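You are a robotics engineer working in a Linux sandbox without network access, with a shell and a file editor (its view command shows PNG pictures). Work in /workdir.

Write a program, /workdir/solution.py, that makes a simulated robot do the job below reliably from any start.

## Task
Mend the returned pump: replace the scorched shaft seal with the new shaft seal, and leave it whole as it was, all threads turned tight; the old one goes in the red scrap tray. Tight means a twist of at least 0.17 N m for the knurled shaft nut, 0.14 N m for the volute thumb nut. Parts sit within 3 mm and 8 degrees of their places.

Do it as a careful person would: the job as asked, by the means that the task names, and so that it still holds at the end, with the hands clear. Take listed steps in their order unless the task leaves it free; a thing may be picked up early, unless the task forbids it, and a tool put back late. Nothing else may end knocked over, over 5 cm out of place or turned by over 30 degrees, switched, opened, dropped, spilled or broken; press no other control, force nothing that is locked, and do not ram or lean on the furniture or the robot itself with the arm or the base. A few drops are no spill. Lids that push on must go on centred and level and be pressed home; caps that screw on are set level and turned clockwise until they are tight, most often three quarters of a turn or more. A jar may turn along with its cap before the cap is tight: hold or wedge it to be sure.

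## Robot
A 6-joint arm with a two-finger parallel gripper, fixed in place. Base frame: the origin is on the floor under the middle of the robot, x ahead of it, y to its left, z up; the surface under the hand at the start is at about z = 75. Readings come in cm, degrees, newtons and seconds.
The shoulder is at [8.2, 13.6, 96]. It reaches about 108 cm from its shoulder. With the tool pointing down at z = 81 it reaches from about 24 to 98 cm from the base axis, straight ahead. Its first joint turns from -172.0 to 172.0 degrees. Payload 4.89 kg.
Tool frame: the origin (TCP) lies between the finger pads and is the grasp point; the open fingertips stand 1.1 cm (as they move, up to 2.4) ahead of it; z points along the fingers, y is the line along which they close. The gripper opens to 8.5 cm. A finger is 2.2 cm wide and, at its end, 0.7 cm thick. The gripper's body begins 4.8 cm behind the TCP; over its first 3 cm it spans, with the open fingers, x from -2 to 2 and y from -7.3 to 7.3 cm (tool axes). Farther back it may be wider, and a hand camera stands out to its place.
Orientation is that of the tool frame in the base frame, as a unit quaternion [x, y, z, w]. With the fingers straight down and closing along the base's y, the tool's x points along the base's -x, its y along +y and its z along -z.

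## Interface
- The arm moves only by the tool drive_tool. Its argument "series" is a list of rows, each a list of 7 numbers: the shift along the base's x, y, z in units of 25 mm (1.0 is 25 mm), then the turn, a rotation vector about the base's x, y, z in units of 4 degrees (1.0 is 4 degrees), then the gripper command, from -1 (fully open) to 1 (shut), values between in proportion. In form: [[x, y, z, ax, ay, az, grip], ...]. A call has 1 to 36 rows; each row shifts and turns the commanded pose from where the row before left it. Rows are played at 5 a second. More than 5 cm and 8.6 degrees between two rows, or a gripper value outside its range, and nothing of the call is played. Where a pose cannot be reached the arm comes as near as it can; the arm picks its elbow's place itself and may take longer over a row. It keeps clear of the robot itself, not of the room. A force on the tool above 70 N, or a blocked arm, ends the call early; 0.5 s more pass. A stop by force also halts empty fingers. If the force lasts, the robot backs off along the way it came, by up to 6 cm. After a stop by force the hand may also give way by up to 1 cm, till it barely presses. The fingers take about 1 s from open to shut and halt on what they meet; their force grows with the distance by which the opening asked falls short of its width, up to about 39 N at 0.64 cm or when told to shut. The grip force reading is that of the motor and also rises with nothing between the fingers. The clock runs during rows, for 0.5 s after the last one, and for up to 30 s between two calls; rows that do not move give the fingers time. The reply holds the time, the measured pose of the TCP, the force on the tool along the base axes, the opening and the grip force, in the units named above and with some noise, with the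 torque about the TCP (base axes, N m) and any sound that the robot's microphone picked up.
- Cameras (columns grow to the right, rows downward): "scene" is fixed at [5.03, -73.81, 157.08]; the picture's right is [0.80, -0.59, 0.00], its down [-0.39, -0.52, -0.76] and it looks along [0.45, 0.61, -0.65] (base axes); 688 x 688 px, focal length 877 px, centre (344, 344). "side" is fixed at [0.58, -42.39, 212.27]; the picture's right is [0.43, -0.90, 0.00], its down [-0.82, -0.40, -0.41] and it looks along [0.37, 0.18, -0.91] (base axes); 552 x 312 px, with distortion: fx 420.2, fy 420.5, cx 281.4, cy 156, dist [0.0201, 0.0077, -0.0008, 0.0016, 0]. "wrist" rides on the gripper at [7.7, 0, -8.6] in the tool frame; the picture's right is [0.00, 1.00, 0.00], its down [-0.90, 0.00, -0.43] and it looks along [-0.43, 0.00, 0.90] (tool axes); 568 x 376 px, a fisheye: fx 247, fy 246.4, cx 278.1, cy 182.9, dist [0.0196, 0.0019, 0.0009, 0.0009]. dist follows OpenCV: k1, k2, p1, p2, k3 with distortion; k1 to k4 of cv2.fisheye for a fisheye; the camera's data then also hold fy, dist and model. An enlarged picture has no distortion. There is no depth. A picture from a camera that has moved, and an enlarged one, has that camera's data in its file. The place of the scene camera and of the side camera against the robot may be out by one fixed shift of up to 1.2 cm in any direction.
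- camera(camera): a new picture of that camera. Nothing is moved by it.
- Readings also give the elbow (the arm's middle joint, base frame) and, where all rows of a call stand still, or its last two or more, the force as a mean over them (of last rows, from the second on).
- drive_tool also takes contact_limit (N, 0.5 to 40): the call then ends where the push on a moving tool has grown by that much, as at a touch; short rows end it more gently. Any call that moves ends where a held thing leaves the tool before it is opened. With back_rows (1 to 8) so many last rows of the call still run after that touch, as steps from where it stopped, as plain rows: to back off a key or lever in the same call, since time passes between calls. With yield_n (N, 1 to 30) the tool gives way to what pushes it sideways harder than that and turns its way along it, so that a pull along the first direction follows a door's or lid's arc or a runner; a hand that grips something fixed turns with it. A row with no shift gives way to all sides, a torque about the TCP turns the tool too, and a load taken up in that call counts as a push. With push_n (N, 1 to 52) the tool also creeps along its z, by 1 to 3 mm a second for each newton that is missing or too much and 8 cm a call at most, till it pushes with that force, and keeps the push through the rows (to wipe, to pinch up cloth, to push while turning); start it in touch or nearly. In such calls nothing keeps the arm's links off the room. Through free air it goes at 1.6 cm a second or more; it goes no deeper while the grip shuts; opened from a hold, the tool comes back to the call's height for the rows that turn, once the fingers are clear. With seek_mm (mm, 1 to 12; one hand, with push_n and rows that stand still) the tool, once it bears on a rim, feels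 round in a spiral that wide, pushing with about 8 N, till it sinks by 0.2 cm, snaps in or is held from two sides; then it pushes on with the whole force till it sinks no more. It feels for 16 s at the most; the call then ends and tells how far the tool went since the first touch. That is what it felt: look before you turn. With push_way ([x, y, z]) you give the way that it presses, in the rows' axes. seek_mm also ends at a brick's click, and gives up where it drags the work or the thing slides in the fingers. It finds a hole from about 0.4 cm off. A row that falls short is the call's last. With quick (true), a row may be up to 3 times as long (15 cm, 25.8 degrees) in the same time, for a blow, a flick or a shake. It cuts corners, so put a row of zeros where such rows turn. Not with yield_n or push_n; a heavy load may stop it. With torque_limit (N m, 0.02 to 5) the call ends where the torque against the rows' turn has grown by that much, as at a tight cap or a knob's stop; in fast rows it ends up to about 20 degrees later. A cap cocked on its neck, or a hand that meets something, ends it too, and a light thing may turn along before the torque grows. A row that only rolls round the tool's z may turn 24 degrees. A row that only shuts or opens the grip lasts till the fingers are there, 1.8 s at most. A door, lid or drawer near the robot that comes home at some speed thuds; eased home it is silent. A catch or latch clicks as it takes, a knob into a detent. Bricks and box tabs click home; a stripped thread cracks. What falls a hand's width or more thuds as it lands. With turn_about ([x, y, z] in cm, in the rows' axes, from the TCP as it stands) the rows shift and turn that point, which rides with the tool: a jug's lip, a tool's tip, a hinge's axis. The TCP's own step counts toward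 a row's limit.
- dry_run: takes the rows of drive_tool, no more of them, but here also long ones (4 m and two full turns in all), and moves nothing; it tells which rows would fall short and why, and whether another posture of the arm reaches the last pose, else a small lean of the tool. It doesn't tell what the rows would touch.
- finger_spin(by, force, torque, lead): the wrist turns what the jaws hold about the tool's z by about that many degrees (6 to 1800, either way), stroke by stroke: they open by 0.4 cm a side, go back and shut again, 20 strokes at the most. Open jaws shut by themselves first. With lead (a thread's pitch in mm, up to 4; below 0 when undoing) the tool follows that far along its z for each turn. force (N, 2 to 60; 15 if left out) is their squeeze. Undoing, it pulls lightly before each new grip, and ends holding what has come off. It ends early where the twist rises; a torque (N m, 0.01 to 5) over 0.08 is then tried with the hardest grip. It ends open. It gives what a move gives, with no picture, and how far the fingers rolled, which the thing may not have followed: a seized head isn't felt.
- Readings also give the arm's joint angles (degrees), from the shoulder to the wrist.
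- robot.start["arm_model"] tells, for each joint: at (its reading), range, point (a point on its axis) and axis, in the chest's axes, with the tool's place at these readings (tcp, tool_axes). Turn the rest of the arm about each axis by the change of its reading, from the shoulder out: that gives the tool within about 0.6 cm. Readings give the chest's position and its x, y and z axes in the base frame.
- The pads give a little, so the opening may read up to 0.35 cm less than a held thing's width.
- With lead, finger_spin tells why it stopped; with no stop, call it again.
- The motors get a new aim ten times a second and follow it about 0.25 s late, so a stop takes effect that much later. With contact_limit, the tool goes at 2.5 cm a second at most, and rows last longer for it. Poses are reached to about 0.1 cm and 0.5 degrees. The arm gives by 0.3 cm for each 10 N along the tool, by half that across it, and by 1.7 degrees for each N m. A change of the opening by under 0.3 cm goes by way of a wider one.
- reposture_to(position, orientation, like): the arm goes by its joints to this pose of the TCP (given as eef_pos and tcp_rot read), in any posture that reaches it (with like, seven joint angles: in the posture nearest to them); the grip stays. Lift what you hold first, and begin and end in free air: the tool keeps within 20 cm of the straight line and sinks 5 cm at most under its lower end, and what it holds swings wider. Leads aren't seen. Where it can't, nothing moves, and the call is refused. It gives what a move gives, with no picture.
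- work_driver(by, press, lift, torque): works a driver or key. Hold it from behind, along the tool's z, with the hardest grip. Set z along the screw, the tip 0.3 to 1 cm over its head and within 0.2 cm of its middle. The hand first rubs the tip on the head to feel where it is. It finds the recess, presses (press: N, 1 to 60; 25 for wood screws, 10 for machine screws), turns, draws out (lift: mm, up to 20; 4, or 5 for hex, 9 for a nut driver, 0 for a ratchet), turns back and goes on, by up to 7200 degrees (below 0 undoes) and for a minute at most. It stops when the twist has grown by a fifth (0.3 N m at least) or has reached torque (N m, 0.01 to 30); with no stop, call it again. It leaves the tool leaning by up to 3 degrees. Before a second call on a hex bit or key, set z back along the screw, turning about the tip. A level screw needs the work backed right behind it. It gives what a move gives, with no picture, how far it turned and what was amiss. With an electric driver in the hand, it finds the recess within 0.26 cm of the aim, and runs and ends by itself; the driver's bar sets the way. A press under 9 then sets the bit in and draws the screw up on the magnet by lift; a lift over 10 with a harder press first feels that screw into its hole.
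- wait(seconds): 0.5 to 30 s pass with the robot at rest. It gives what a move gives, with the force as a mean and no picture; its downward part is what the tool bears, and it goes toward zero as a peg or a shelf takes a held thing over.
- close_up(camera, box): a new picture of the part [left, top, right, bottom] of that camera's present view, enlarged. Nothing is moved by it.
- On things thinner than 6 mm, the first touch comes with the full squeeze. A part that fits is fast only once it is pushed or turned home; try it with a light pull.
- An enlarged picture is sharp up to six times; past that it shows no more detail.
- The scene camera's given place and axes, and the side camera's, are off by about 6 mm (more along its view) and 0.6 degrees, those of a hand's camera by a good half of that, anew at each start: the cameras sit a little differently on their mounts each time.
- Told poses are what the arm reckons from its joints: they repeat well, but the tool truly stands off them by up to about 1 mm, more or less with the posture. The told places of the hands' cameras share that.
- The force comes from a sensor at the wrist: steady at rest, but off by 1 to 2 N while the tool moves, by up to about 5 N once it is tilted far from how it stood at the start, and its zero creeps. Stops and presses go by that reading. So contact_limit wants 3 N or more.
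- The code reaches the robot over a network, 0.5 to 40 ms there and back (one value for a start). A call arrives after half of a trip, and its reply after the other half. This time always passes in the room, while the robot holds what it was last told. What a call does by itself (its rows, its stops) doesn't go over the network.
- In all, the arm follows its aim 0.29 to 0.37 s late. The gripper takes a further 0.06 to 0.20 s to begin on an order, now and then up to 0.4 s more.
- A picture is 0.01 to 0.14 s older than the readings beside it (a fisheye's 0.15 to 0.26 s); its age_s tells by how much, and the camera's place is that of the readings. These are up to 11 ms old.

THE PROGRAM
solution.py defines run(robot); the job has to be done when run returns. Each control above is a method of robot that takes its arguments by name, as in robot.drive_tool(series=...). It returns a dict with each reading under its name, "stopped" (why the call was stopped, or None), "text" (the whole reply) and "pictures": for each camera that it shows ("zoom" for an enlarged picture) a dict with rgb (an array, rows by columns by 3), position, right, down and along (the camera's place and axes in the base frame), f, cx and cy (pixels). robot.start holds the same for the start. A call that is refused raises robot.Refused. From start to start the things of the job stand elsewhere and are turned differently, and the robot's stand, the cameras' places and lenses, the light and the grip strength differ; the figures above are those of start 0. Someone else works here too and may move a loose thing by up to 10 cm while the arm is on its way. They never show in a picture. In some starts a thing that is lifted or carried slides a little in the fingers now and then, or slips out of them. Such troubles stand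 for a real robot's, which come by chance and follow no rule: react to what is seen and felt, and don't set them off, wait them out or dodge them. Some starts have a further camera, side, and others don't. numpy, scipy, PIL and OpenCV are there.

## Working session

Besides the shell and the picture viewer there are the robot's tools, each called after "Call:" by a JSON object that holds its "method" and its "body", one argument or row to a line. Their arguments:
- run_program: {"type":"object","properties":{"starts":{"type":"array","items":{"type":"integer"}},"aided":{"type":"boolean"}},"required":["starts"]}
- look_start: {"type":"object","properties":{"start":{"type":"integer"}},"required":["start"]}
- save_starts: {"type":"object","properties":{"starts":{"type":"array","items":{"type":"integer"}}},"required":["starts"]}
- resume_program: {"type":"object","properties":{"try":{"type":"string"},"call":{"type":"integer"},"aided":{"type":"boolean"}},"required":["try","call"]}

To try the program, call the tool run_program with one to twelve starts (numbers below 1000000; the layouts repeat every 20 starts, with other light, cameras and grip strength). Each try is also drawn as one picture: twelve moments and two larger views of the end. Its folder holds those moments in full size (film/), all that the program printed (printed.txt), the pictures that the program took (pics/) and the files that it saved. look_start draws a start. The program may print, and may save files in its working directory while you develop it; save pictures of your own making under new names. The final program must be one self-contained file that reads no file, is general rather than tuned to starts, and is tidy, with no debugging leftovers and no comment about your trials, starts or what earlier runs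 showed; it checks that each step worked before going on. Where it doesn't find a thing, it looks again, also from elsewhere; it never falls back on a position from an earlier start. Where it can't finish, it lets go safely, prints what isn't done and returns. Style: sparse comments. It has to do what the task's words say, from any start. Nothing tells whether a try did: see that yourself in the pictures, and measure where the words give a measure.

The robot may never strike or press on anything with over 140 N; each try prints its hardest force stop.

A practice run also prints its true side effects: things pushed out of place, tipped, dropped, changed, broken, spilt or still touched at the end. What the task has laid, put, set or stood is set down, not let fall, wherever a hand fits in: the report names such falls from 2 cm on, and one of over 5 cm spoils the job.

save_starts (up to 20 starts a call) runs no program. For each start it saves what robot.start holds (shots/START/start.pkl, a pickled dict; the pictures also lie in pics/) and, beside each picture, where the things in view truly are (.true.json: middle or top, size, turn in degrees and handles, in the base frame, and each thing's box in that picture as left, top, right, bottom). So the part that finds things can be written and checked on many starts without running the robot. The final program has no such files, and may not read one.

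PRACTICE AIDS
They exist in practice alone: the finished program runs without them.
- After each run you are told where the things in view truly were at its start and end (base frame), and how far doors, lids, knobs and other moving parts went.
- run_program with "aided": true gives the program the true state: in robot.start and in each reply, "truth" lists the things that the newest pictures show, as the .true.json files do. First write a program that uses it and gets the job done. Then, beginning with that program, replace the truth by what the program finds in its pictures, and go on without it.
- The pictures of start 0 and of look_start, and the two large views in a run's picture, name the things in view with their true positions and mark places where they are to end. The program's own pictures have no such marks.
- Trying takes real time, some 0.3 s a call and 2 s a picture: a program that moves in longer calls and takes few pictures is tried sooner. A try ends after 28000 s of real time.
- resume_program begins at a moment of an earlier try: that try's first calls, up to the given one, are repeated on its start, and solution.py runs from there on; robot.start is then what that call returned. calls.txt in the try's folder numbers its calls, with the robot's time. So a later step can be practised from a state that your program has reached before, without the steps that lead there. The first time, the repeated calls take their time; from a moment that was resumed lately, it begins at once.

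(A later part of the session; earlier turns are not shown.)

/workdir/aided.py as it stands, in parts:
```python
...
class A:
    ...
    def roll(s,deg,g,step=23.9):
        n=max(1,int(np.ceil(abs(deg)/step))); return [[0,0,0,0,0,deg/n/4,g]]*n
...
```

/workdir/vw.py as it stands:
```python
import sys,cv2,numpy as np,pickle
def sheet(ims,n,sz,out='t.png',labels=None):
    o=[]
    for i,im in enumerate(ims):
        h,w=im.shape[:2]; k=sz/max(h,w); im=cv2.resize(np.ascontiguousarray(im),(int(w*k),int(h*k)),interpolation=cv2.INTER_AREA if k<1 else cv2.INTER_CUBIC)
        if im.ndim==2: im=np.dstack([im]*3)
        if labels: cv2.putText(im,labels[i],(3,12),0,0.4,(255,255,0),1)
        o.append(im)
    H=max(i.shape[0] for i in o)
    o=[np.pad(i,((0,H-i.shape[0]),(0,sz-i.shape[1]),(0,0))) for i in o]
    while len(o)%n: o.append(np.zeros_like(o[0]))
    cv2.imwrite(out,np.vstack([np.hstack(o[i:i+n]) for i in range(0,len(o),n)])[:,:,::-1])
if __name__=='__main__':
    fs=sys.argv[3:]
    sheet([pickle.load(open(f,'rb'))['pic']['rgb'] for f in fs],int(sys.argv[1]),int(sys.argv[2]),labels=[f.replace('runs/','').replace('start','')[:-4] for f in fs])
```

```bash
mkdir -p /workdir/dev && cd /workdir && cat > vis.py <<'E'
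import itertools
from dataclasses import dataclass

import cv2
import numpy as np
from scipy.optimize import least_squares
from scipy.spatial.transform import Rotation

UP = np.array([0.0, 0.0, 1.0])


def unit(v):
    return v / np.linalg.norm(v, axis=-1, keepdims=True)


def turn(vector):
    return Rotation.from_rotvec(vector, degrees=True).as_matrix()


def heading(degrees):
    return np.array([np.cos(np.radians(degrees)), np.sin(np.radians(degrees)), 0.0])


def bearing(v):
    return np.degrees(np.arctan2(v[1], v[0]))


def wrap(degrees):
    return (degrees + 180) % 360 - 180


def at_height(point, z):
    return np.array([point[0], point[1], z])


def apart(a, b):
    return np.linalg.norm((a - b)[..., :2], axis=-1)


class View:
    """A picture and the place of its camera, corrected by a shift and a turn."""

    def __init__(self, picture, correction=np.zeros(6)):
        self.picture = picture
        self.rgb = np.ascontiguousarray(picture["rgb"])
        told = np.array([picture[k] for k in ("right", "down", "along")], float).T
        self.eye = picture["position"] + told @ correction[:3]
        self.axes = told @ turn(correction[3:])

    def project(self, points):
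        p = self.picture
        x, y, z = np.moveaxis((points - self.eye) @ self.axes, -1, 0)
        r = np.hypot(x, y) + 1e-9
        angle = np.arctan2(r, z)
        if p.get("model") == "fisheye":
            radius = angle * np.polyval([*p["dist"][::-1], 1], angle ** 2)
            radius = np.where(angle < 1.1, radius, 99)
        else:
            radius = np.tan(np.minimum(angle, 1.4))
            if "dist" in p:
                radius = radius * np.polyval([*p["dist"][1::-1], 1], radius ** 2)
        return np.stack([p["f"] * radius * x / r + p["cx"],
                         p.get("fy", p["f"]) * radius * y / r + p["cy"]], -1)

    def shows(self, points):
        pixel = self.project(points)
        return np.all((pixel > 1) & (pixel < np.array(self.rgb.shape[1::-1]) - 2), -1)


class Plan:
    """A view redrawn to scale on a level plane: columns along x, rows along y."""

    def __init__(self, view, centre, half, step):
        self.view, self.step, self.z = view, step, centre[2]
        ticks = np.arange(2 * round(half / step) + 1) * step
        self.corner = centre[:2] - ticks[-1] / 2
        x, y = np.meshgrid(self.corner[0] + ticks, self.corner[1] + ticks)
        self.points = np.stack([x, y, np.full_like(x, self.z)], -1)
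        self.seen = view.shows(self.points)
        shrink = step * view.picture["f"] / np.linalg.norm(centre - view.eye)
        source = cv2.GaussianBlur(view.rgb, (0, 0), max(0.45 * shrink, 0.3))
        self.rgb = cv2.remap(source, view.project(self.points).astype(np.float32), None,
                             cv2.INTER_LINEAR, borderMode=cv2.BORDER_REPLICATE)

    def pixel(self, points):
        ray = points - self.view.eye
        flat = self.view.eye[:2] + ray[..., :2] * (self.z - self.view.eye[2]) / ray[..., 2:]
        return (flat - self.corner) / self.step
E
cat > dev/meas.py <<'E'
import sys; sys.path.insert(0,'/workdir')
from vis import *
import pickle,glob
from vw import sheet
ims=[];labs=[]
for f,nm in [('010_parked_thumb','thumb'),('007_seat_thumb','thumb'),('008_off_thumb','thumb'),('022_parked_shaft','knurl'),('026_parked_imp','impel'),('033_bench_new','new sh'),('027_seat_old','scor'),('018_parked_vol','volute')]:
    d=pickle.load(open(f'runs/010_start1/v{f}.pkl','rb'))
    t=min([t for t in d['truth'] if nm in t['name'] and 'nut' not in t['name'] or nm in('thumb','knurl') and nm in t['name']],key=lambda t:apart(np.array(t['centre']),d['p']))
    c=at_height(d['P'],t['foot_top_z'][1]); half=dict(impel=4,volute=9).get(nm,2)
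    p=Plan(View(d['pic']),c,half,half/235); im=p.rgb.copy()
    for k in np.arange(-half,half+.01,0.5 if half<3 else 1):
        i=int(round((k+half)/p.step)); im[:8,min(i,470)]=255; im[min(i,470),:8]=255
    ims.append(im[::-1]);labs.append(f)
sheet(ims,4,471,labels=labs)
E
python3 dev/meas.py
```

```text
(no output)
```

View /workdir/t.png

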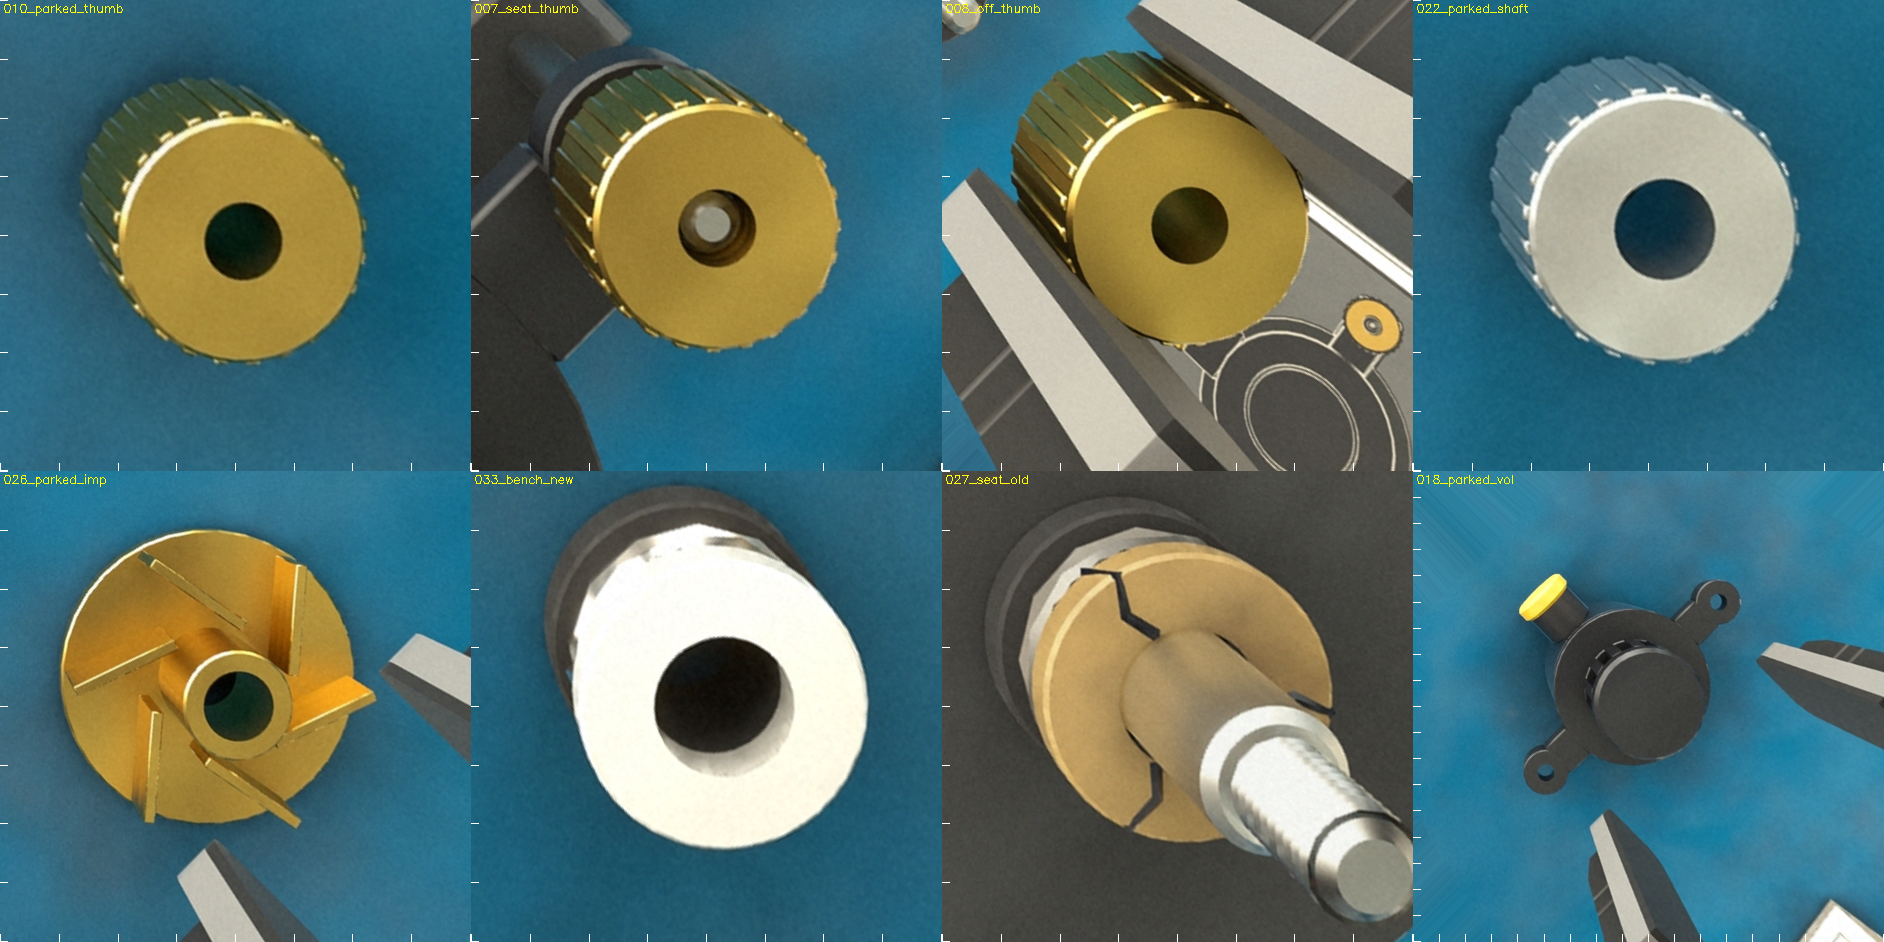

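```bash
cd /workdir && cat >> vis.py <<'E'

    def grain(self):
        """Edge direction at each pixel as a doubled angle, of length 0 to 1."""
        smooth = cv2.GaussianBlur(self.rgb.astype(np.float32), (0, 0), 1.0)
        gx, gy = (cv2.Sobel(smooth, -1, *d, scale=1 / 8) for d in ((1, 0), (0, 1)))
        power = (gx * gx + gy * gy).sum(-1) + 40
        field = ((gx + 1j * gy) ** 2).sum(-1) / power
        return field * self.seen


@dataclass
class Pose:
    """The middle of a part's top face, and its axes as columns."""
    origin: np.ndarray
    axes: np.ndarray
    fit: float = 0.0

    def carry(self, local):
        return self.origin + local @ self.axes.T

    def moved(self, change):
        return Pose(self.origin + change[:3], turn(change[3:]) @ self.axes)


def upright(origin, yaw=0.0):
    return Pose(np.array(origin, float), turn(yaw * UP))


def outline(tubes, pose, eye):
    """Visible edge points of a stack of tubes, and their tangents, in the part's frame."""
    eye = (eye - pose.origin) @ pose.axes
    angles = np.arange(0, 360, 9.0)
    ring = np.array([heading(a) for a in angles])
    points, tangents = [], []
    for radius, bore, top, foot, offset in tubes:
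        middle = np.array([0, offset, 0])
        for r, z in itertools.product({radius, bore} - {0}, (top, foot)):
            points.append(middle + r * ring + z * UP)
            tangents.append(np.cross(UP, ring))
        if apart(eye, middle) > radius:
            spread = np.degrees(np.arccos(radius / apart(eye, middle)))
            levels = np.arange(foot + 0.08, top, 0.16)[:, None] * UP
            for side in (-spread, spread):
                points.append(middle + radius * heading(bearing(eye - middle) + side) + levels)
                tangents.append(np.tile(UP, (len(levels), 1)))
    points, tangents = np.vstack(points), np.vstack(tangents)
    rays = points[:, None] + unit(eye - points)[:, None] * np.geomspace(0.04, 9, 30)[:, None]
    hidden = np.zeros(len(points), bool)
    for radius, bore, top, foot, offset in tubes:
        r, z = np.hypot(rays[..., 0], rays[..., 1] - offset), rays[..., 2]
        hidden |= ((r < radius - 0.005) & (r > bore + 0.005) & (z < top) & (z > foot)).any(1)
    return points[~hidden], tangents[~hidden]


def drawn(plan, pose, points, tangents):
    pixels = plan.pixel(pose.carry(points))
    along = unit(plan.pixel(pose.carry(points + 0.01 * tangents)) - pixels)
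    return pixels, along[:, ::-1] * [-1, 1]


def match(plan, tubes, guesses, reach):
    """Slides each guess over the plan and returns them all at their best places, best first."""
    span = int(reach / plan.step)
    field = np.pad(plan.grain(), span + 1)
    found = []
    for guess in guesses:
        pixels, normals = drawn(plan, guess, *outline(tubes, guess, plan.view.eye))
        score = np.zeros((2 * span + 1, 2 * span + 1), np.float32)
        for (u, v), (nx, ny) in zip(np.rint(pixels).astype(int) + 1, normals):
            if 0 <= min(u, v) and max(u, v) <= len(plan.rgb):
                patch = field[v:v + 2 * span + 1, u:u + 2 * span + 1]
                score += patch.real * (nx * nx - ny * ny) + patch.imag * 2 * nx * ny
        v, u = np.unravel_index(score.argmax(), score.shape)
        shift = np.array([u - span, v - span, 0]) * plan.step
        found.append(Pose(guess.origin + shift, guess.axes, score.max() / len(pixels)))
    return sorted(found, key=lambda pose: -pose.fit)


def refine(plan, tubes, start, slack):
    """Pulls the outline onto the edges; slack is how far each of six pose values may stray."""
    image = cv2.GaussianBlur(plan.rgb.astype(np.float32), (0, 0), 0.8)
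    offsets = np.arange(-12, 12.1, 0.5)
    slack, change = np.array(slack, float), np.zeros(6)
    for width in (4.0, 2.5, 1.6, 1.2):
        pose = start.moved(change * slack)
        points, tangents = outline(tubes, pose, plan.view.eye)
        pixels, normals = drawn(plan, pose, points, tangents)
        probes = (pixels[:, None] + normals[:, None] * offsets[:, None]).astype(np.float32)
        slope = np.linalg.norm(np.gradient(cv2.remap(image, probes, None, cv2.INTER_LINEAR), axis=1), axis=2)
        peaks = slope * (slope >= np.roll(slope, 1, 1)) * (slope >= np.roll(slope, -1, 1))
        best = np.clip((peaks / (1 + (offsets / width) ** 2) ** 2).argmax(1), 1, len(offsets) - 2)
        a, b, c = (slope[np.arange(len(best)), best + k] for k in (-1, 0, 1))
        gap = offsets[best] + np.clip(0.25 * (c - a) / (2 * b - a - c + 1e-6), -0.25, 0.25)
        edges, weight = pixels + normals * gap[:, None], b / (b + 6)

        def misfit(values):
            moved = plan.pixel(start.moved(values * slack).carry(points))
            return np.r_[weight * ((moved - edges) * normals).sum(1), 0.3 * values]

        change = least_squares(misfit, change, loss="cauchy", f_scale=0.25 * width, max_nfev=12).x
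    pose = start.moved(change * slack)
    pixels, normals = drawn(plan, pose, points, tangents)
    field = plan.grain()
    u, v = np.clip(np.rint(pixels).astype(int), 0, len(field) - 1).T
    agree = (field[v, u] * (normals[:, 0] - 1j * normals[:, 1]) ** 2).real
    close = np.abs(((pixels - edges) * normals).sum(1)) < 2
    pose.fit = float(np.mean(close * np.clip(agree, 0, 1)))
    return pose
E
cat > dev/common.py <<'E'
import sys; sys.path.insert(0,'/workdir')
import pickle,glob,time,numpy as np,cv2
from vw import sheet
np.set_printoptions(precision=3,suppress=True,linewidth=200)
def load(f): return pickle.load(open(f,'rb'))
def overlay(V,plan,tubes,pose,k=3):
    im=cv2.resize(plan.rgb,None,fx=k,fy=k,interpolation=cv2.INTER_CUBIC)
    px,n=V.drawn(plan,pose,*V.outline(tubes,pose,plan.view.eye))
    for p in px: cv2.circle(im,tuple(np.rint((p+.5)*k-.5).astype(int).tolist()),2,(255,0,255),-1)
    return im[::-1]
NM=dict(thumb='thumb',shaft='knurled',imp='impeller',old='scorched',new='new shaft',vol='pump volute')
def truth(d,kind,near):
    ts=[t for t in d['truth'] if NM[kind] in t['name'] and 'centre' in t]
    if not ts: return None
    t=min(ts,key=lambda t:np.linalg.norm(np.array(t['centre'][:2])-near[:2]))
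    c=np.array(t['centre']); yaw=t['yaw']
    if kind=='vol':
        yaw+=90; c=c+1.12*np.array([np.cos(np.radians(yaw)),np.sin(np.radians(yaw)),0])
    c[2]=t['foot_top_z'][1]; return c,yaw,t['tilt']
E
cat > dev/t1.py <<'E'
from common import *
import vis as V
from vis import *
S=dict(thumb=[(1.03,.325,0,-1.3,0)],shaft=[(1.13,.425,0,-1.3,0)],new=[(1.25,.6,0,-.45,0),(1.3,.6,-1.3,-1.8,0)],imp=[(.9,.585,0,-1.6,0),(2.8,0,-1.6,-1.8,0)],
 vol=[(2.2,0,0,-1.4,0),(3.6,0,-2.4,-6.2,0),(1,.42,-2.2,-2.8,5.4),(1,.42,-2.2,-2.8,-5.4)])
S['old']=S['new']
ims=[];labs=[]
for f in ['010_parked_thumb','007_seat_thumb','008_off_thumb','022_parked_shaft','020_off_shaft','026_parked_imp','039_fit_imp','033_bench_new','034_fit_new','027_seat_old','018_parked_vol','049_fit_vol']:
    d=load(f'runs/010_start1/v{f}.pkl'); kind=f.split('_')[-1]
    c,yaw,tilt=truth(d,kind,d['P']); half=dict(imp=4,vol=9).get(kind,2.2)
    t0=time.time()
    p=Plan(View(d['pic']),c,half,dict(imp=.03,vol=.05).get(kind,.02))
    m=match(p,S[kind],[upright(c,yaw)],0.8)[0]; t1=time.time()
    r=refine(p,S[kind],m,[.3,.3,.5,0,0,2 if kind=='vol' else 0])
    print(f,m.origin-c,round(m.fit,2),r.origin-c,round(r.fit,2),round(t1-t0,2),round(time.time()-t1,2))
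    ims.append(overlay(V,p,S[kind],r,2));labs.append(f)
sheet(ims,4,471,labels=labs)
E
python3 dev/t1.py
```

```text
010_parked_thumb [0.04 0.1  0.  ] 0.77 [-0.001  0.146  0.162] 0.75 0.03 0.05
007_seat_thumb [0.06 0.06 0.  ] 0.75 [-0.063  0.144  0.305] 0.75 0.02 0.04
008_off_thumb [0.04 0.1  0.  ] 0.77 [0.002 0.135 0.093] 0.71 0.03 0.09
022_parked_shaft [0.1  0.06 0.  ] 0.72 [ 0.134 -0.012 -0.149] 0.7 0.02 0.05
020_off_shaft [0.04 0.08 0.  ] 0.69 [ 0.252 -0.085 -0.314] 0.79 0.05 0.06
026_parked_imp [0.12 0.03 0.  ] 0.71 [ 0.182 -0.084 -0.198] 0.75 0.05 0.09
039_fit_imp [0.09 0.12 0.  ] 0.59 [ 0.206  0.02  -0.233] 0.68 0.06 0.07
033_bench_new [0.14 0.   0.  ] 0.65 [ 0.205 -0.107 -0.22 ] 0.63 0.04 0.07
034_fit_new [0.08 0.08 0.  ] 0.49 [ 0.176 -0.027 -0.218] 0.53 0.06 0.08
027_seat_old [ 0.18 -0.04  0.  ] 0.39 [ 0.218 -0.056 -0.093] 0.43 0.03 0.09
018_parked_vol [0.1 0.  0. ] 0.46 [ 0.206 -0.105 -0.318] 0.55 0.06 0.06
049_fit_vol [0.1 0.1 0. ] 0.33 [ 0.264 -0.052 -0.344] 0.49 0.06 0.09
```

View /workdir/t.png

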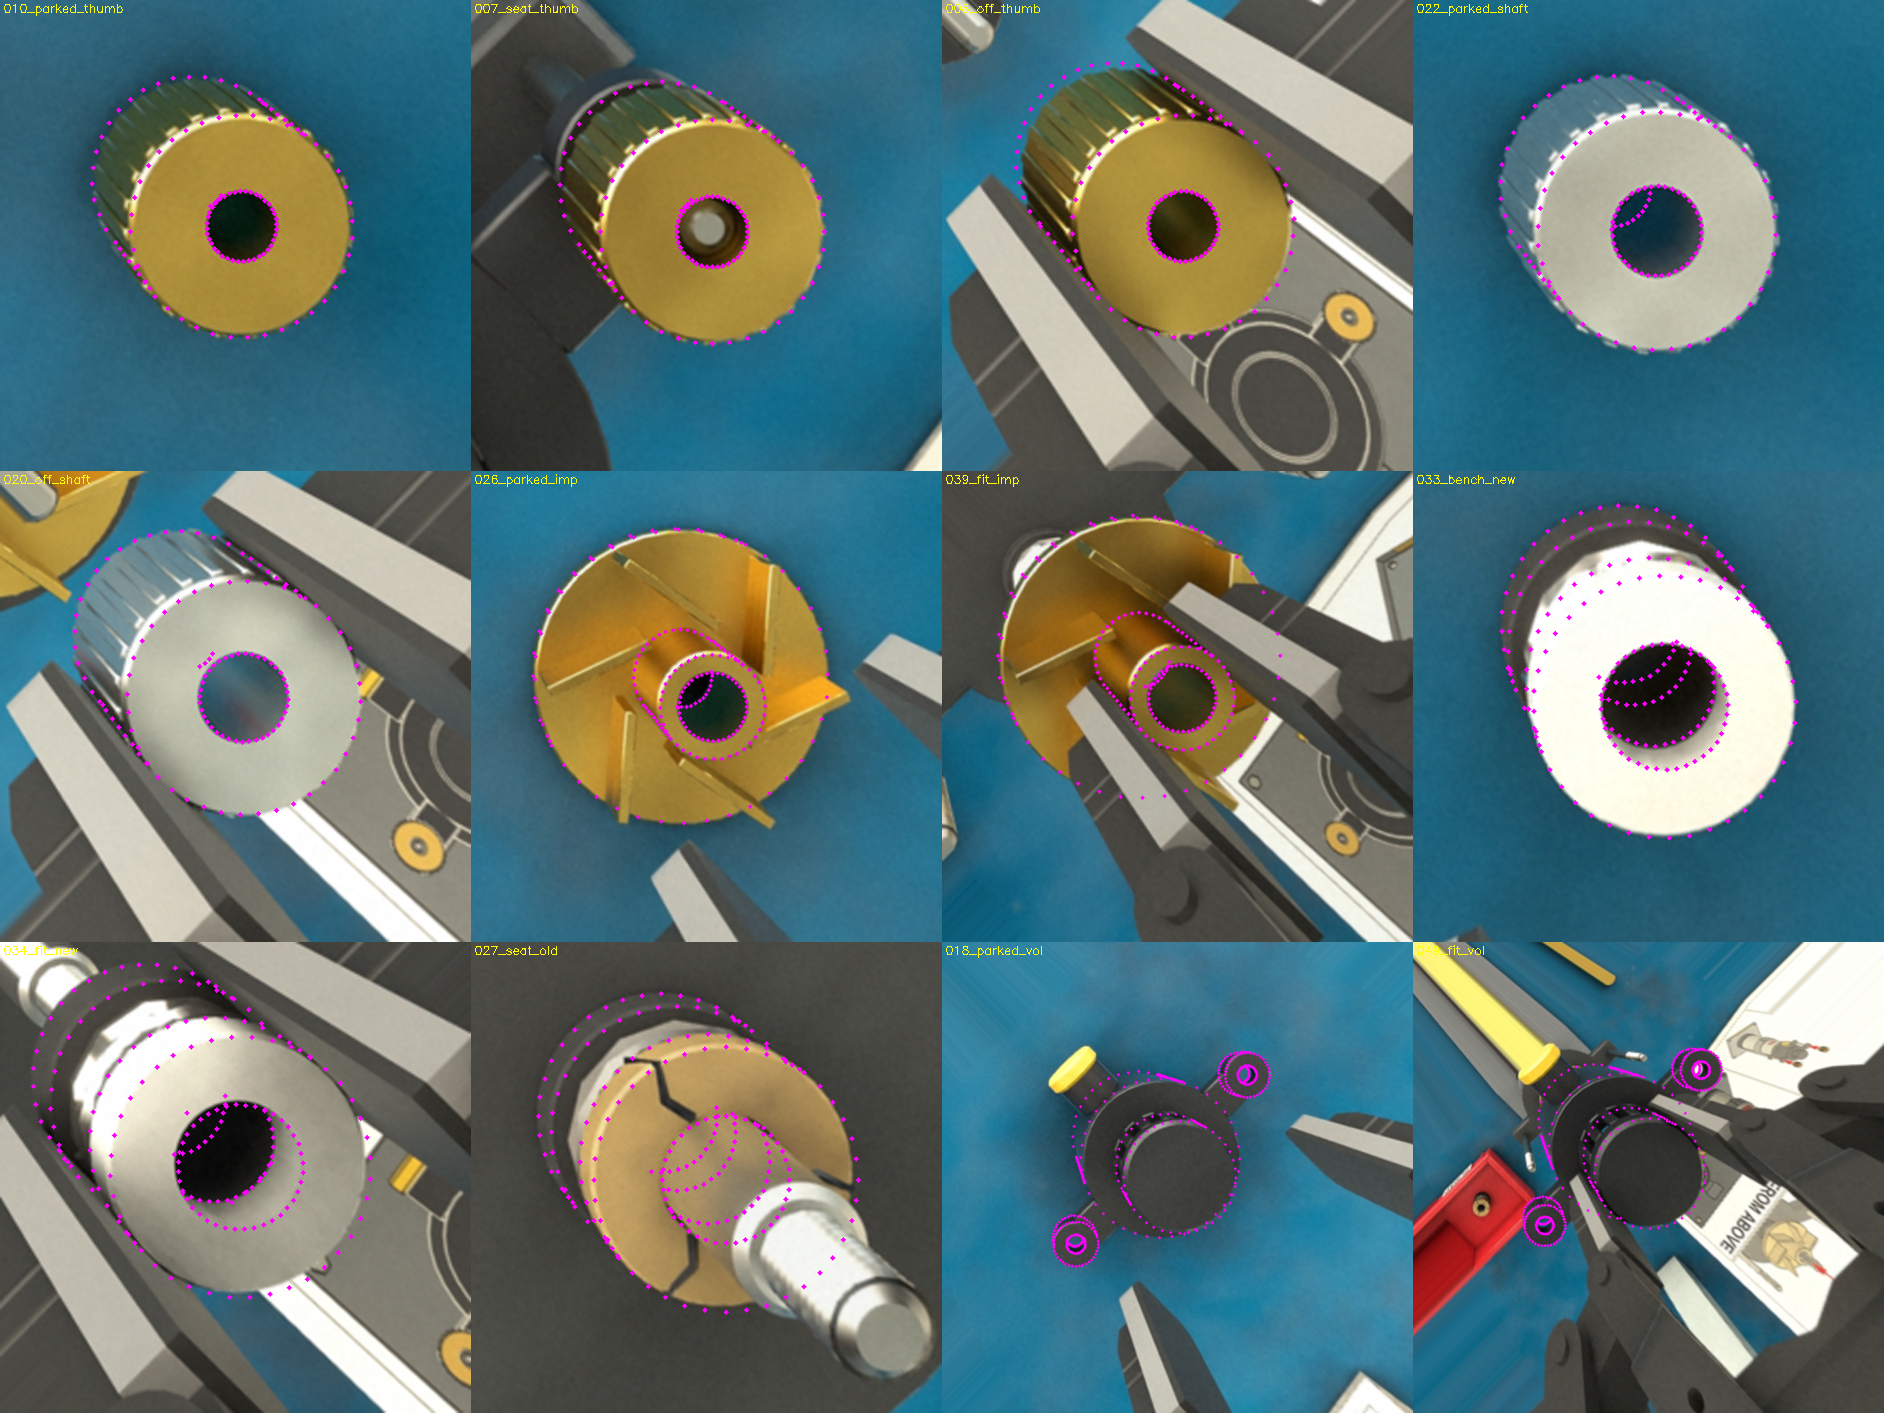

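```bash
cd /workdir && cat > dev/t2.py <<'E'
from common import *
import vis as V
from vis import *
TH=[(1.03,.325,0,-1.2,0)]
def calibrate(sightings,nuts):
    def misfit(x):
        e=[(View(p,x[:6]).project(at_height(x[6+2*k:8+2*k],nuts[k][2]))-px)*18/p['f']/0.02 for p,k,px in sightings]
        return np.r_[np.concatenate(e),x[:6]/[.25,.25,.25,.25,.25,.25]]
    r=least_squares(misfit,np.r_[np.zeros(6),nuts[0][:2],nuts[1][:2]],loss='soft_l1',f_scale=2)
    return r.x[:6],[at_height(r.x[6+2*k:8+2*k],nuts[k][2]) for k in(0,1)],r.fun[:-6]*.02
C={}
for run in sorted(glob.glob('runs/01[01]_start*')):
    d=load(run+'/v000_over.pkl'); nuts=[at_height(t['centre'],96.7) for t in d['truth'] if 'thumb' in t['name']]
    S=[];fits=[]
    for f in sorted(glob.glob(run+'/v*_cal.pkl'))+glob.glob(run+'/v001*')+sorted(glob.glob(run+'/v*seat_thumb*')):
        d=load(f); v=View(d['pic'])
        for k,n in enumerate(nuts):
            if 'seat' in f and apart(n,d['P'])>2: continue
            if not v.shows(n): continue
            p=Plan(v,n,2.4,.02); m=match(p,TH,[upright(n)],0.9)[0]; r=refine(p,TH,m,[.3,.3,.3,0,0,0])
            fits.append(r.fit)
            if r.fit>.4: S.append((d['pic'],k,v.project(r.origin)))
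    c,N,res=calibrate(S,nuts); C[run]=c
    print(run[5:],len(S),'minfit %.2f'%min(fits),c,'d=%.3f'%apart(*N),(N[0]-nuts[0])[:2],(N[1]-nuts[1])[:2],'rms %.3f max %.3f'%(res.std(),abs(res).max()))
pickle.dump(C,open('dev/corr.pkl','wb'))
E
python3 dev/t2.py
```

```text
010_start0 12 minfit 0.56 [ 0.095  0.    -0.289  0.102  0.059 -0.076] d=10.766 [ 0.005 -0.087] [ 0.002 -0.053] rms 0.005 max 0.011
010_start1 12 minfit 0.53 [-0.267  0.039 -0.14  -0.092  0.258  0.109] d=10.769 [-0.045 -0.173] [ 0.037 -0.086] rms 0.012 max 0.028
010_start2 12 minfit 0.44 [ 0.022  0.081  0.144 -0.155  0.155  0.09 ] d=10.782 [-0.043  0.085] [0.035 0.059] rms 0.011 max 0.026
010_start4 12 minfit 0.55 [-0.034 -0.312  0.536  0.112  0.462  0.148] d=10.783 [ 0.01 -0.13] [-0.023 -0.145] rms 0.012 max 0.029
011_start107 10 minfit 0.45 [ 0.154 -0.178 -0.19  -0.075 -0.043 -0.039] d=10.674 [-0.226 -0.089] [-0.098  0.088] rms 0.007 max 0.014
011_start129 10 minfit 0.45 [ 0.018 -0.076  0.379 -0.303 -0.029 -0.007] d=10.798 [-0.093  0.15 ] [-0.121  0.206] rms 0.009 max 0.027
011_start150 10 minfit 0.53 [-0.171  0.156 -0.209 -0.247  0.189  0.109] d=10.513 [-0.091 -0.128] [0.061 0.052] rms 0.012 max 0.033
011_start171 9 minfit 0.38 [ 0.232 -0.107 -0.091 -0.065  0.238  0.07 ] d=10.537 [-0.1   -0.081] [0.153 0.065] rms 0.012 max 0.024
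011_start195 8 minfit 0.38 [ 0.041 -0.205 -0.019  0.099  0.171  0.089] d=10.908 [-0.03   0.082] [-0.098  0.024] rms 0.013 max 0.025
011_start20 10 minfit 0.55 [-0.067  0.143 -0.218 -0.121  0.028  0.025] d=10.648 [ 0.108 -0.089] [0.106 0.063] rms 0.007 max 0.015
011_start216 10 minfit 0.45 [-0.035 -0.222 -0.435  0.105 -0.154 -0.064] d=10.604 [-0.146 -0.007] [0.059 0.091] rms 0.007 max 0.024
011_start239 10 minfit 0.51 [ 0.191  0.18  -0.345  0.069  0.431  0.137] d=10.675 [-0.211 -0.031] [-0.032 -0.007] rms 0.008 max 0.016
011_start262 10 minfit 0.44 [ 0.084 -0.124  0.251 -0.145  0.068  0.017] d=10.766 [-0.107  0.02 ] [-0.093 -0.018] rms 0.011 max 0.029
011_start42 10 minfit 0.54 [-0.337  0.092  0.292 -0.284 -0.005  0.047] d=10.798 [ 0.094 -0.112] [ 0.107 -0.095] rms 0.014 max 0.026
011_start64 10 minfit 0.50 [ 0.137  0.32  -0.414 -0.082  0.045  0.001] d=10.573 [-0.119 -0.046] [-0.039  0.122] rms 0.009 max 0.018
011_start86 10 minfit 0.48 [ 0.244  0.005  0.09  -0.172  0.232  0.065] d=10.816 [ 0.089 -0.073] [ 0.037 -0.017] rms 0.008 max 0.013
```

```bash
cd /workdir && sed -i 's|return np.r_\[np.concatenate(e),x\[:6\]/\[.25,.25,.25,.25,.25,.25\]\]|return np.r_[np.concatenate(e),(np.linalg.norm(x[6:8]-x[8:])-10.8)/.01,x[:6]/[.25,.25,.25,.25,.25,.25]]|' dev/t2.py && python3 dev/t2.py | cut -c1-150 && cat > dev/t3.py <<'E'
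from common import *
import vis as V
from vis import *
from scipy.optimize import minimize
C=load('dev/corr.pkl')
def S(kind,q):
    if kind in('thumb','shaft'): return [(q[0],q[1],0,q[2],0)]
    if kind in('new','old'): return [(q[0],q[1],0,q[2],0),(q[3],q[1],q[4],-1.8,0)]
    if kind=='imp': return [(q[0],q[1],0,q[2],0),(q[3],0,q[2],-1.8,0)]
    return [(q[0],0,0,q[1],0),(q[2],0,q[3],-6.2,0),(q[4],q[5],q[6],q[7],5.4),(q[4],q[5],q[6],q[7],-5.4)]
Q=dict(thumb=[1.03,.325,-1.2],shaft=[1.13,.425,-1.3],new=[1.25,.6,-.45,1.3,-1.3],imp=[.9,.585,-1.6,2.8],vol=[2.2,-1.4,3.6,-2.4,1,.42,-2.2,-2.8])
H=dict(thumb=76.7,shaft=76.7,new=76.8,imp=76.8,vol=81.2)
for kind,q in Q.items():
    data=[]
    for run in C:
        for f in glob.glob(f'{run}/v*_parked_{kind}.pkl')+glob.glob(f'{run}/v*_bench_{kind}.pkl')+(glob.glob(f'{run}/v*_seat_{kind}.pkl') if kind in('vol',) else []):
            d=load(f); t=truth(d,kind,d['P'])
            if t is None or t[2]>1 or apart(t[0],d['P'])>.5: continue
            half=dict(imp=4,vol=9).get(kind,2.2)
            p=Plan(View(d['pic'],C[run]),t[0],half,dict(imp=.03,vol=.04).get(kind,.02))
            m=match(p,S(kind,q),[upright(t[0],t[1])],.6)[0]; r=refine(p,S(kind,q),m,[.3,.3,0,0,0,2*(kind=='vol')])
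            im=cv2.GaussianBlur(p.rgb.astype(np.float32),(0,0),.8); g=np.sqrt(sum((cv2.Sobel(im,-1,*k)**2).sum(-1) for k in((1,0),(0,1))))/8
            data.append([p,r,g/(g+8),t[0]])
    data=data[:16]; q=np.array(q)
    def sc(q):
        s=0
        for p,r,g,_ in data:
            px,n=drawn(p,r,*outline(S(kind,q),r,p.view.eye)); s+=(cv2.remap(g,px[None].astype(np.float32),None,cv2.INTER_LINEAR)-.35).sum()
        return s/len(data)
    for it in range(2):
        for i in range(len(q)):
            ds=np.arange(-.08,.081,.01)*(1 if q[i]>0 else 3)*(2.5 if kind=='vol' and it==0 else 1)
            ss=[sc(q+np.eye(len(q))[i]*x) for x in ds]; q[i]+=ds[np.argmax(ss)]
        for e in data: e[1]=refine(e[0],S(kind,q),e[1],[.3,.3,0,0,0,2*(kind=='vol')])
    fr=[refine(e[0],S(kind,q),e[1],[.3,.3,.5,0,0,2*(kind=='vol')]) for e in data]
    dz=np.array([r.origin[2]-e[3][2] for r,e in zip(fr,data)])
    print(kind,len(data),q,'fit',np.min([e[1].fit for e in data]).round(2),np.mean([e[1].fit for e in data]).round(2),'dz',dz.mean().round(3),dz.std().round(3),'xy',np.std([(e[1].origin-e[3])[:2] for e in data],0))
E
python3 dev/t3.py
```

```text
010_start0 12 minfit 0.56 [ 0.097 -0.012 -0.341  0.063  0.055 -0.078] d=10.795 [ 0.006 -0.072] [ 0.003 -0.067] rms 0.007 max 0.020
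010_start1 12 minfit 0.53 [-0.267  0.028 -0.189 -0.128  0.256  0.109] d=10.797 [-0.036 -0.164] [ 0.027 -0.096] rms 0.013 max 0.035
010_start2 12 minfit 0.44 [ 0.023  0.075  0.118 -0.175  0.154  0.089] d=10.798 [-0.037  0.09 ] [0.03  0.053] rms 0.011 max 0.026
010_start4 12 minfit 0.55 [-0.033 -0.318  0.511  0.092  0.46   0.147] d=10.797 [ 0.016 -0.125] [-0.028 -0.151] rms 0.012 max 0.030
011_start107 10 minfit 0.45 [ 0.155 -0.208 -0.417 -0.184 -0.042 -0.042] d=10.798 [-0.184 -0.044] [-0.143  0.045] rms 0.006 max 0.012
011_start129 10 minfit 0.45 [ 0.018 -0.076  0.377 -0.305 -0.029 -0.007] d=10.800 [-0.093  0.15 ] [-0.122  0.206] rms 0.008 max 0.027
011_start150 10 minfit 0.53 [-0.179  0.082 -0.738 -0.528  0.199  0.113] d=10.797 [ 0.008 -0.025] [-0.041 -0.046] rms 0.012 max 0.031
011_start171 9 minfit 0.38 [ 0.286 -0.148 -0.564 -0.231  0.104  0.009] d=10.798 [-0.01   0.014] [ 0.059 -0.026] rms 0.012 max 0.024
011_start195 8 minfit 0.38 [ 0.041 -0.209  0.17   0.105  0.172  0.09 ] d=10.801 [-0.069  0.044] [-0.06   0.062] rms 0.013 max 0.027
011_start20 10 minfit 0.55 [-0.067  0.11  -0.495 -0.254  0.026  0.025] d=10.798 [ 0.107 -0.013] [ 0.105 -0.011] rms 0.006 max 0.014
011_start216 10 minfit 0.45 [-0.033 -0.27  -0.797 -0.063 -0.16  -0.066] d=10.798 [-0.078  0.064] [-0.01   0.025] rms 0.006 max 0.012
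011_start239 10 minfit 0.51 [ 0.196  0.155 -0.575 -0.036  0.425  0.137] d=10.799 [-0.169  0.013] [-0.077 -0.051] rms 0.007 max 0.015
011_start262 10 minfit 0.44 [ 0.085 -0.131  0.191 -0.173  0.067  0.017] d=10.800 [-0.095  0.032] [-0.106 -0.03 ] rms 0.011 max 0.029
011_start42 10 minfit 0.54 [-0.337  0.092  0.289 -0.285 -0.005  0.047] d=10.800 [ 0.095 -0.112] [ 0.106 -0.096] rms 0.014 max 0.026
011_start64 10 minfit 0.50 [ 0.141  0.277 -0.839 -0.274  0.042 -0.001] d=10.798 [-0.041  0.035] [-0.121  0.044] rms 0.007 max 0.016
011_start86 10 minfit 0.48 [ 0.244  0.008  0.117 -0.16   0.232  0.065] d=10.800 [ 0.083 -0.079] [ 0.043 -0.012] rms 0.007 max 0.013
thumb 14 [ 1.07   0.335 -1.2  ] fit 0.61 0.65 dz -0.041 0.048 xy [0.027 0.098]
shaft 8 [ 1.12   0.435 -1.36 ] fit 0.69 0.73 dz -0.007 0.01 xy [0.028 0.104]
new 16 [ 1.25  0.61 -0.42  1.29 -1.18] fit 0.64 0.69 dz -0.039 0.04 xy [0.044 0.108]
imp 8 [ 0.92   0.595 -1.63   2.79 ] fit 0.67 0.71 dz 0.016 0.034 xy [0.011 0.109]
vol 10 [ 2.04  -0.71   3.515 -2.265  0.955  0.35  -2.17  -2.17 ] fit 0.46 0.55 dz 0.013 0.02 xy [0.026 0.113]
```

```bash
cd /workdir && cat > dev/t4.py <<'E'
from common import *
import vis as V
from vis import *
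C=load('dev/corr.pkl')
S=[(2.08,0,0,-1.0,0),(3.55,0,-2.25,-6.2,0),(.98,.38,-2.2,-2.7,5.4),(.98,.38,-2.2,-2.7,-5.4)]
ims=[]
for f in ['010_start1/v018_parked_vol','010_start2/v016_off_vol']:
    d=load(f'runs/{f}.pkl'); t=truth(d,'vol',d['P']); v=View(d['pic'],C['runs/'+f.split('/')[0]])
    p=Plan(v,t[0],9,.04); m=match(p,S,[upright(t[0],t[1])],.6)[0]; r=refine(p,S,m,[.3,.3,.3,0,0,2]); print(r.origin-t[0],r.fit)
    k=3; im=cv2.resize((255*(v.rgb/255)**.55).astype(np.uint8),None,fx=k,fy=k,interpolation=cv2.INTER_CUBIC)
    for q in v.project(r.carry(outline(S,r,v.eye)[0])): cv2.circle(im,tuple(np.rint((q+.5)*k-.5).astype(int).tolist()),1,(255,0,255),-1)
    ims.append(im[:1100,150:1550])
sheet(ims,2,950)
E
python3 dev/t4.py
```

```text
[ 0.061 -0.207 -0.038] 0.5824268146620957
[-0.05   0.07  -0.015] 0.49461156378530885
```

View /workdir/t.png

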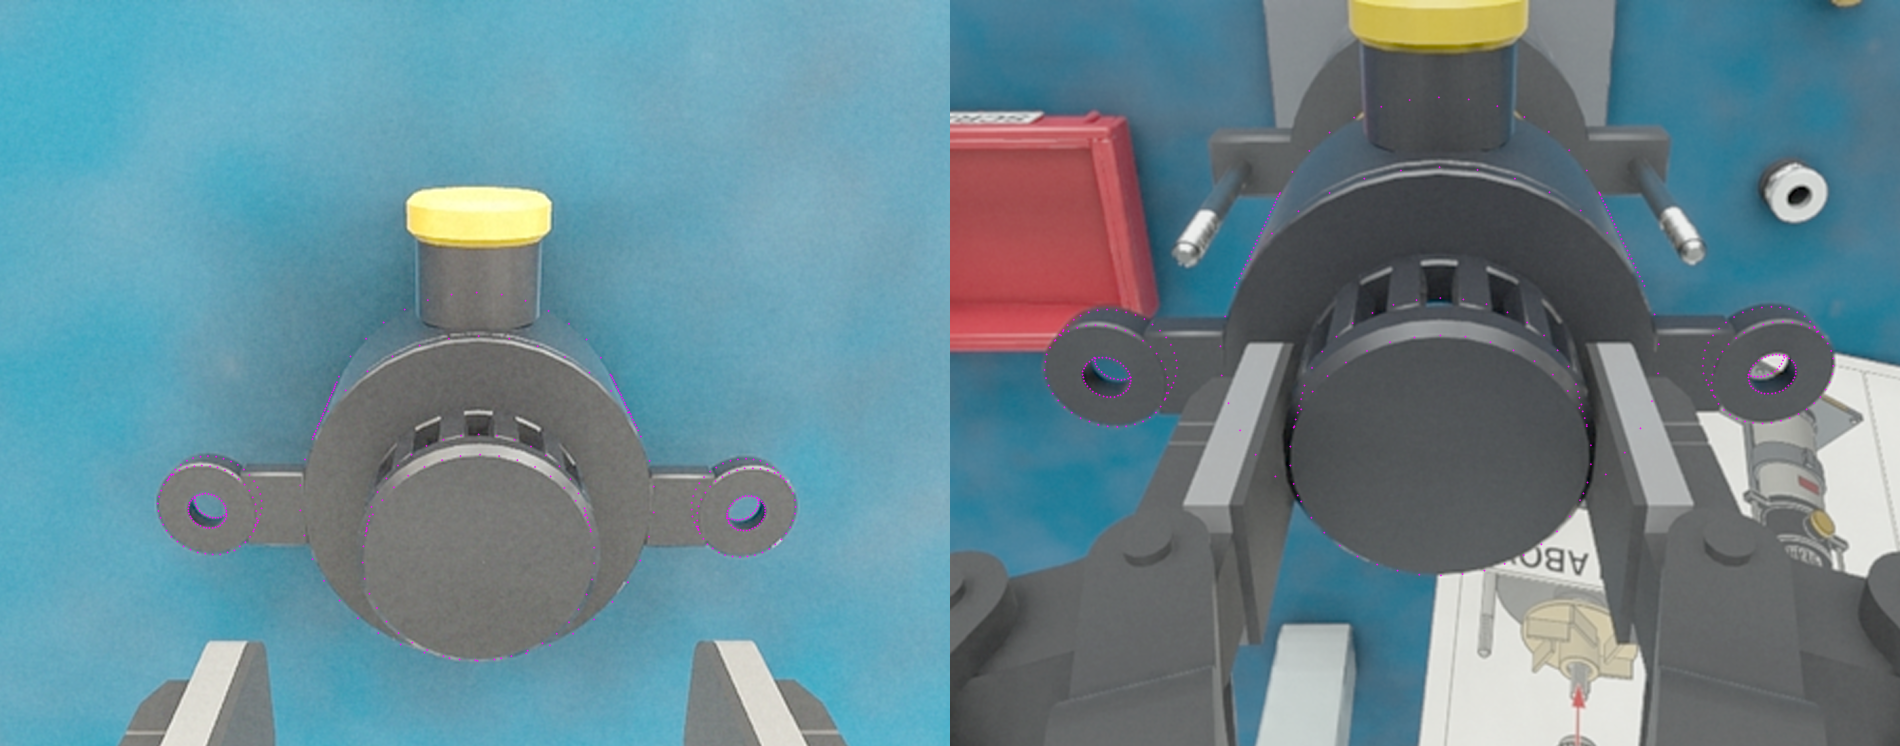

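```bash
cd /workdir && cat > dev/t5.py <<'E'
from common import *
from vis import *
ims=[];labs=[]
for run in sorted(glob.glob('runs/011_start*'))[:8]:
    d=load(run+'/v000_over.pkl'); v=View(d['pic'])
    p=Plan(v,at_height(d['p'],75),50,.2)
    im=cv2.GaussianBlur(p.rgb.astype(np.float32),(0,0),.8); r,g,b=np.moveaxis(im,-1,0)
    cool=(b-r)/(b+r+20)
    ims+= [(p.rgb*p.seen[...,None])[::-1], cv2.applyColorMap(np.clip((cool+.2)/.8*255,0,255).astype(np.uint8),cv2.COLORMAP_JET)[::-1,:,::-1]]; labs+=[run[5:],'']
    m=cool[(cool>.1)&p.seen]; print(run,np.percentile(m,[1,5,20,50,90]))
sheet(ims,4,470,labels=labs)
E
python3 dev/t5.py
```

```text
runs/011_start107 [0.187 0.304 0.405 0.479 0.586]
runs/011_start129 [0.17  0.369 0.47  0.54  0.645]
runs/011_start150 [0.165 0.379 0.468 0.536 0.653]
runs/011_start171 [0.155 0.363 0.458 0.531 0.641]
runs/011_start195 [0.168 0.335 0.43  0.502 0.626]
runs/011_start20 [0.138 0.347 0.478 0.55  0.651]
runs/011_start216 [0.178 0.317 0.421 0.494 0.601]
runs/011_start239 [0.18  0.396 0.476 0.541 0.655]
```

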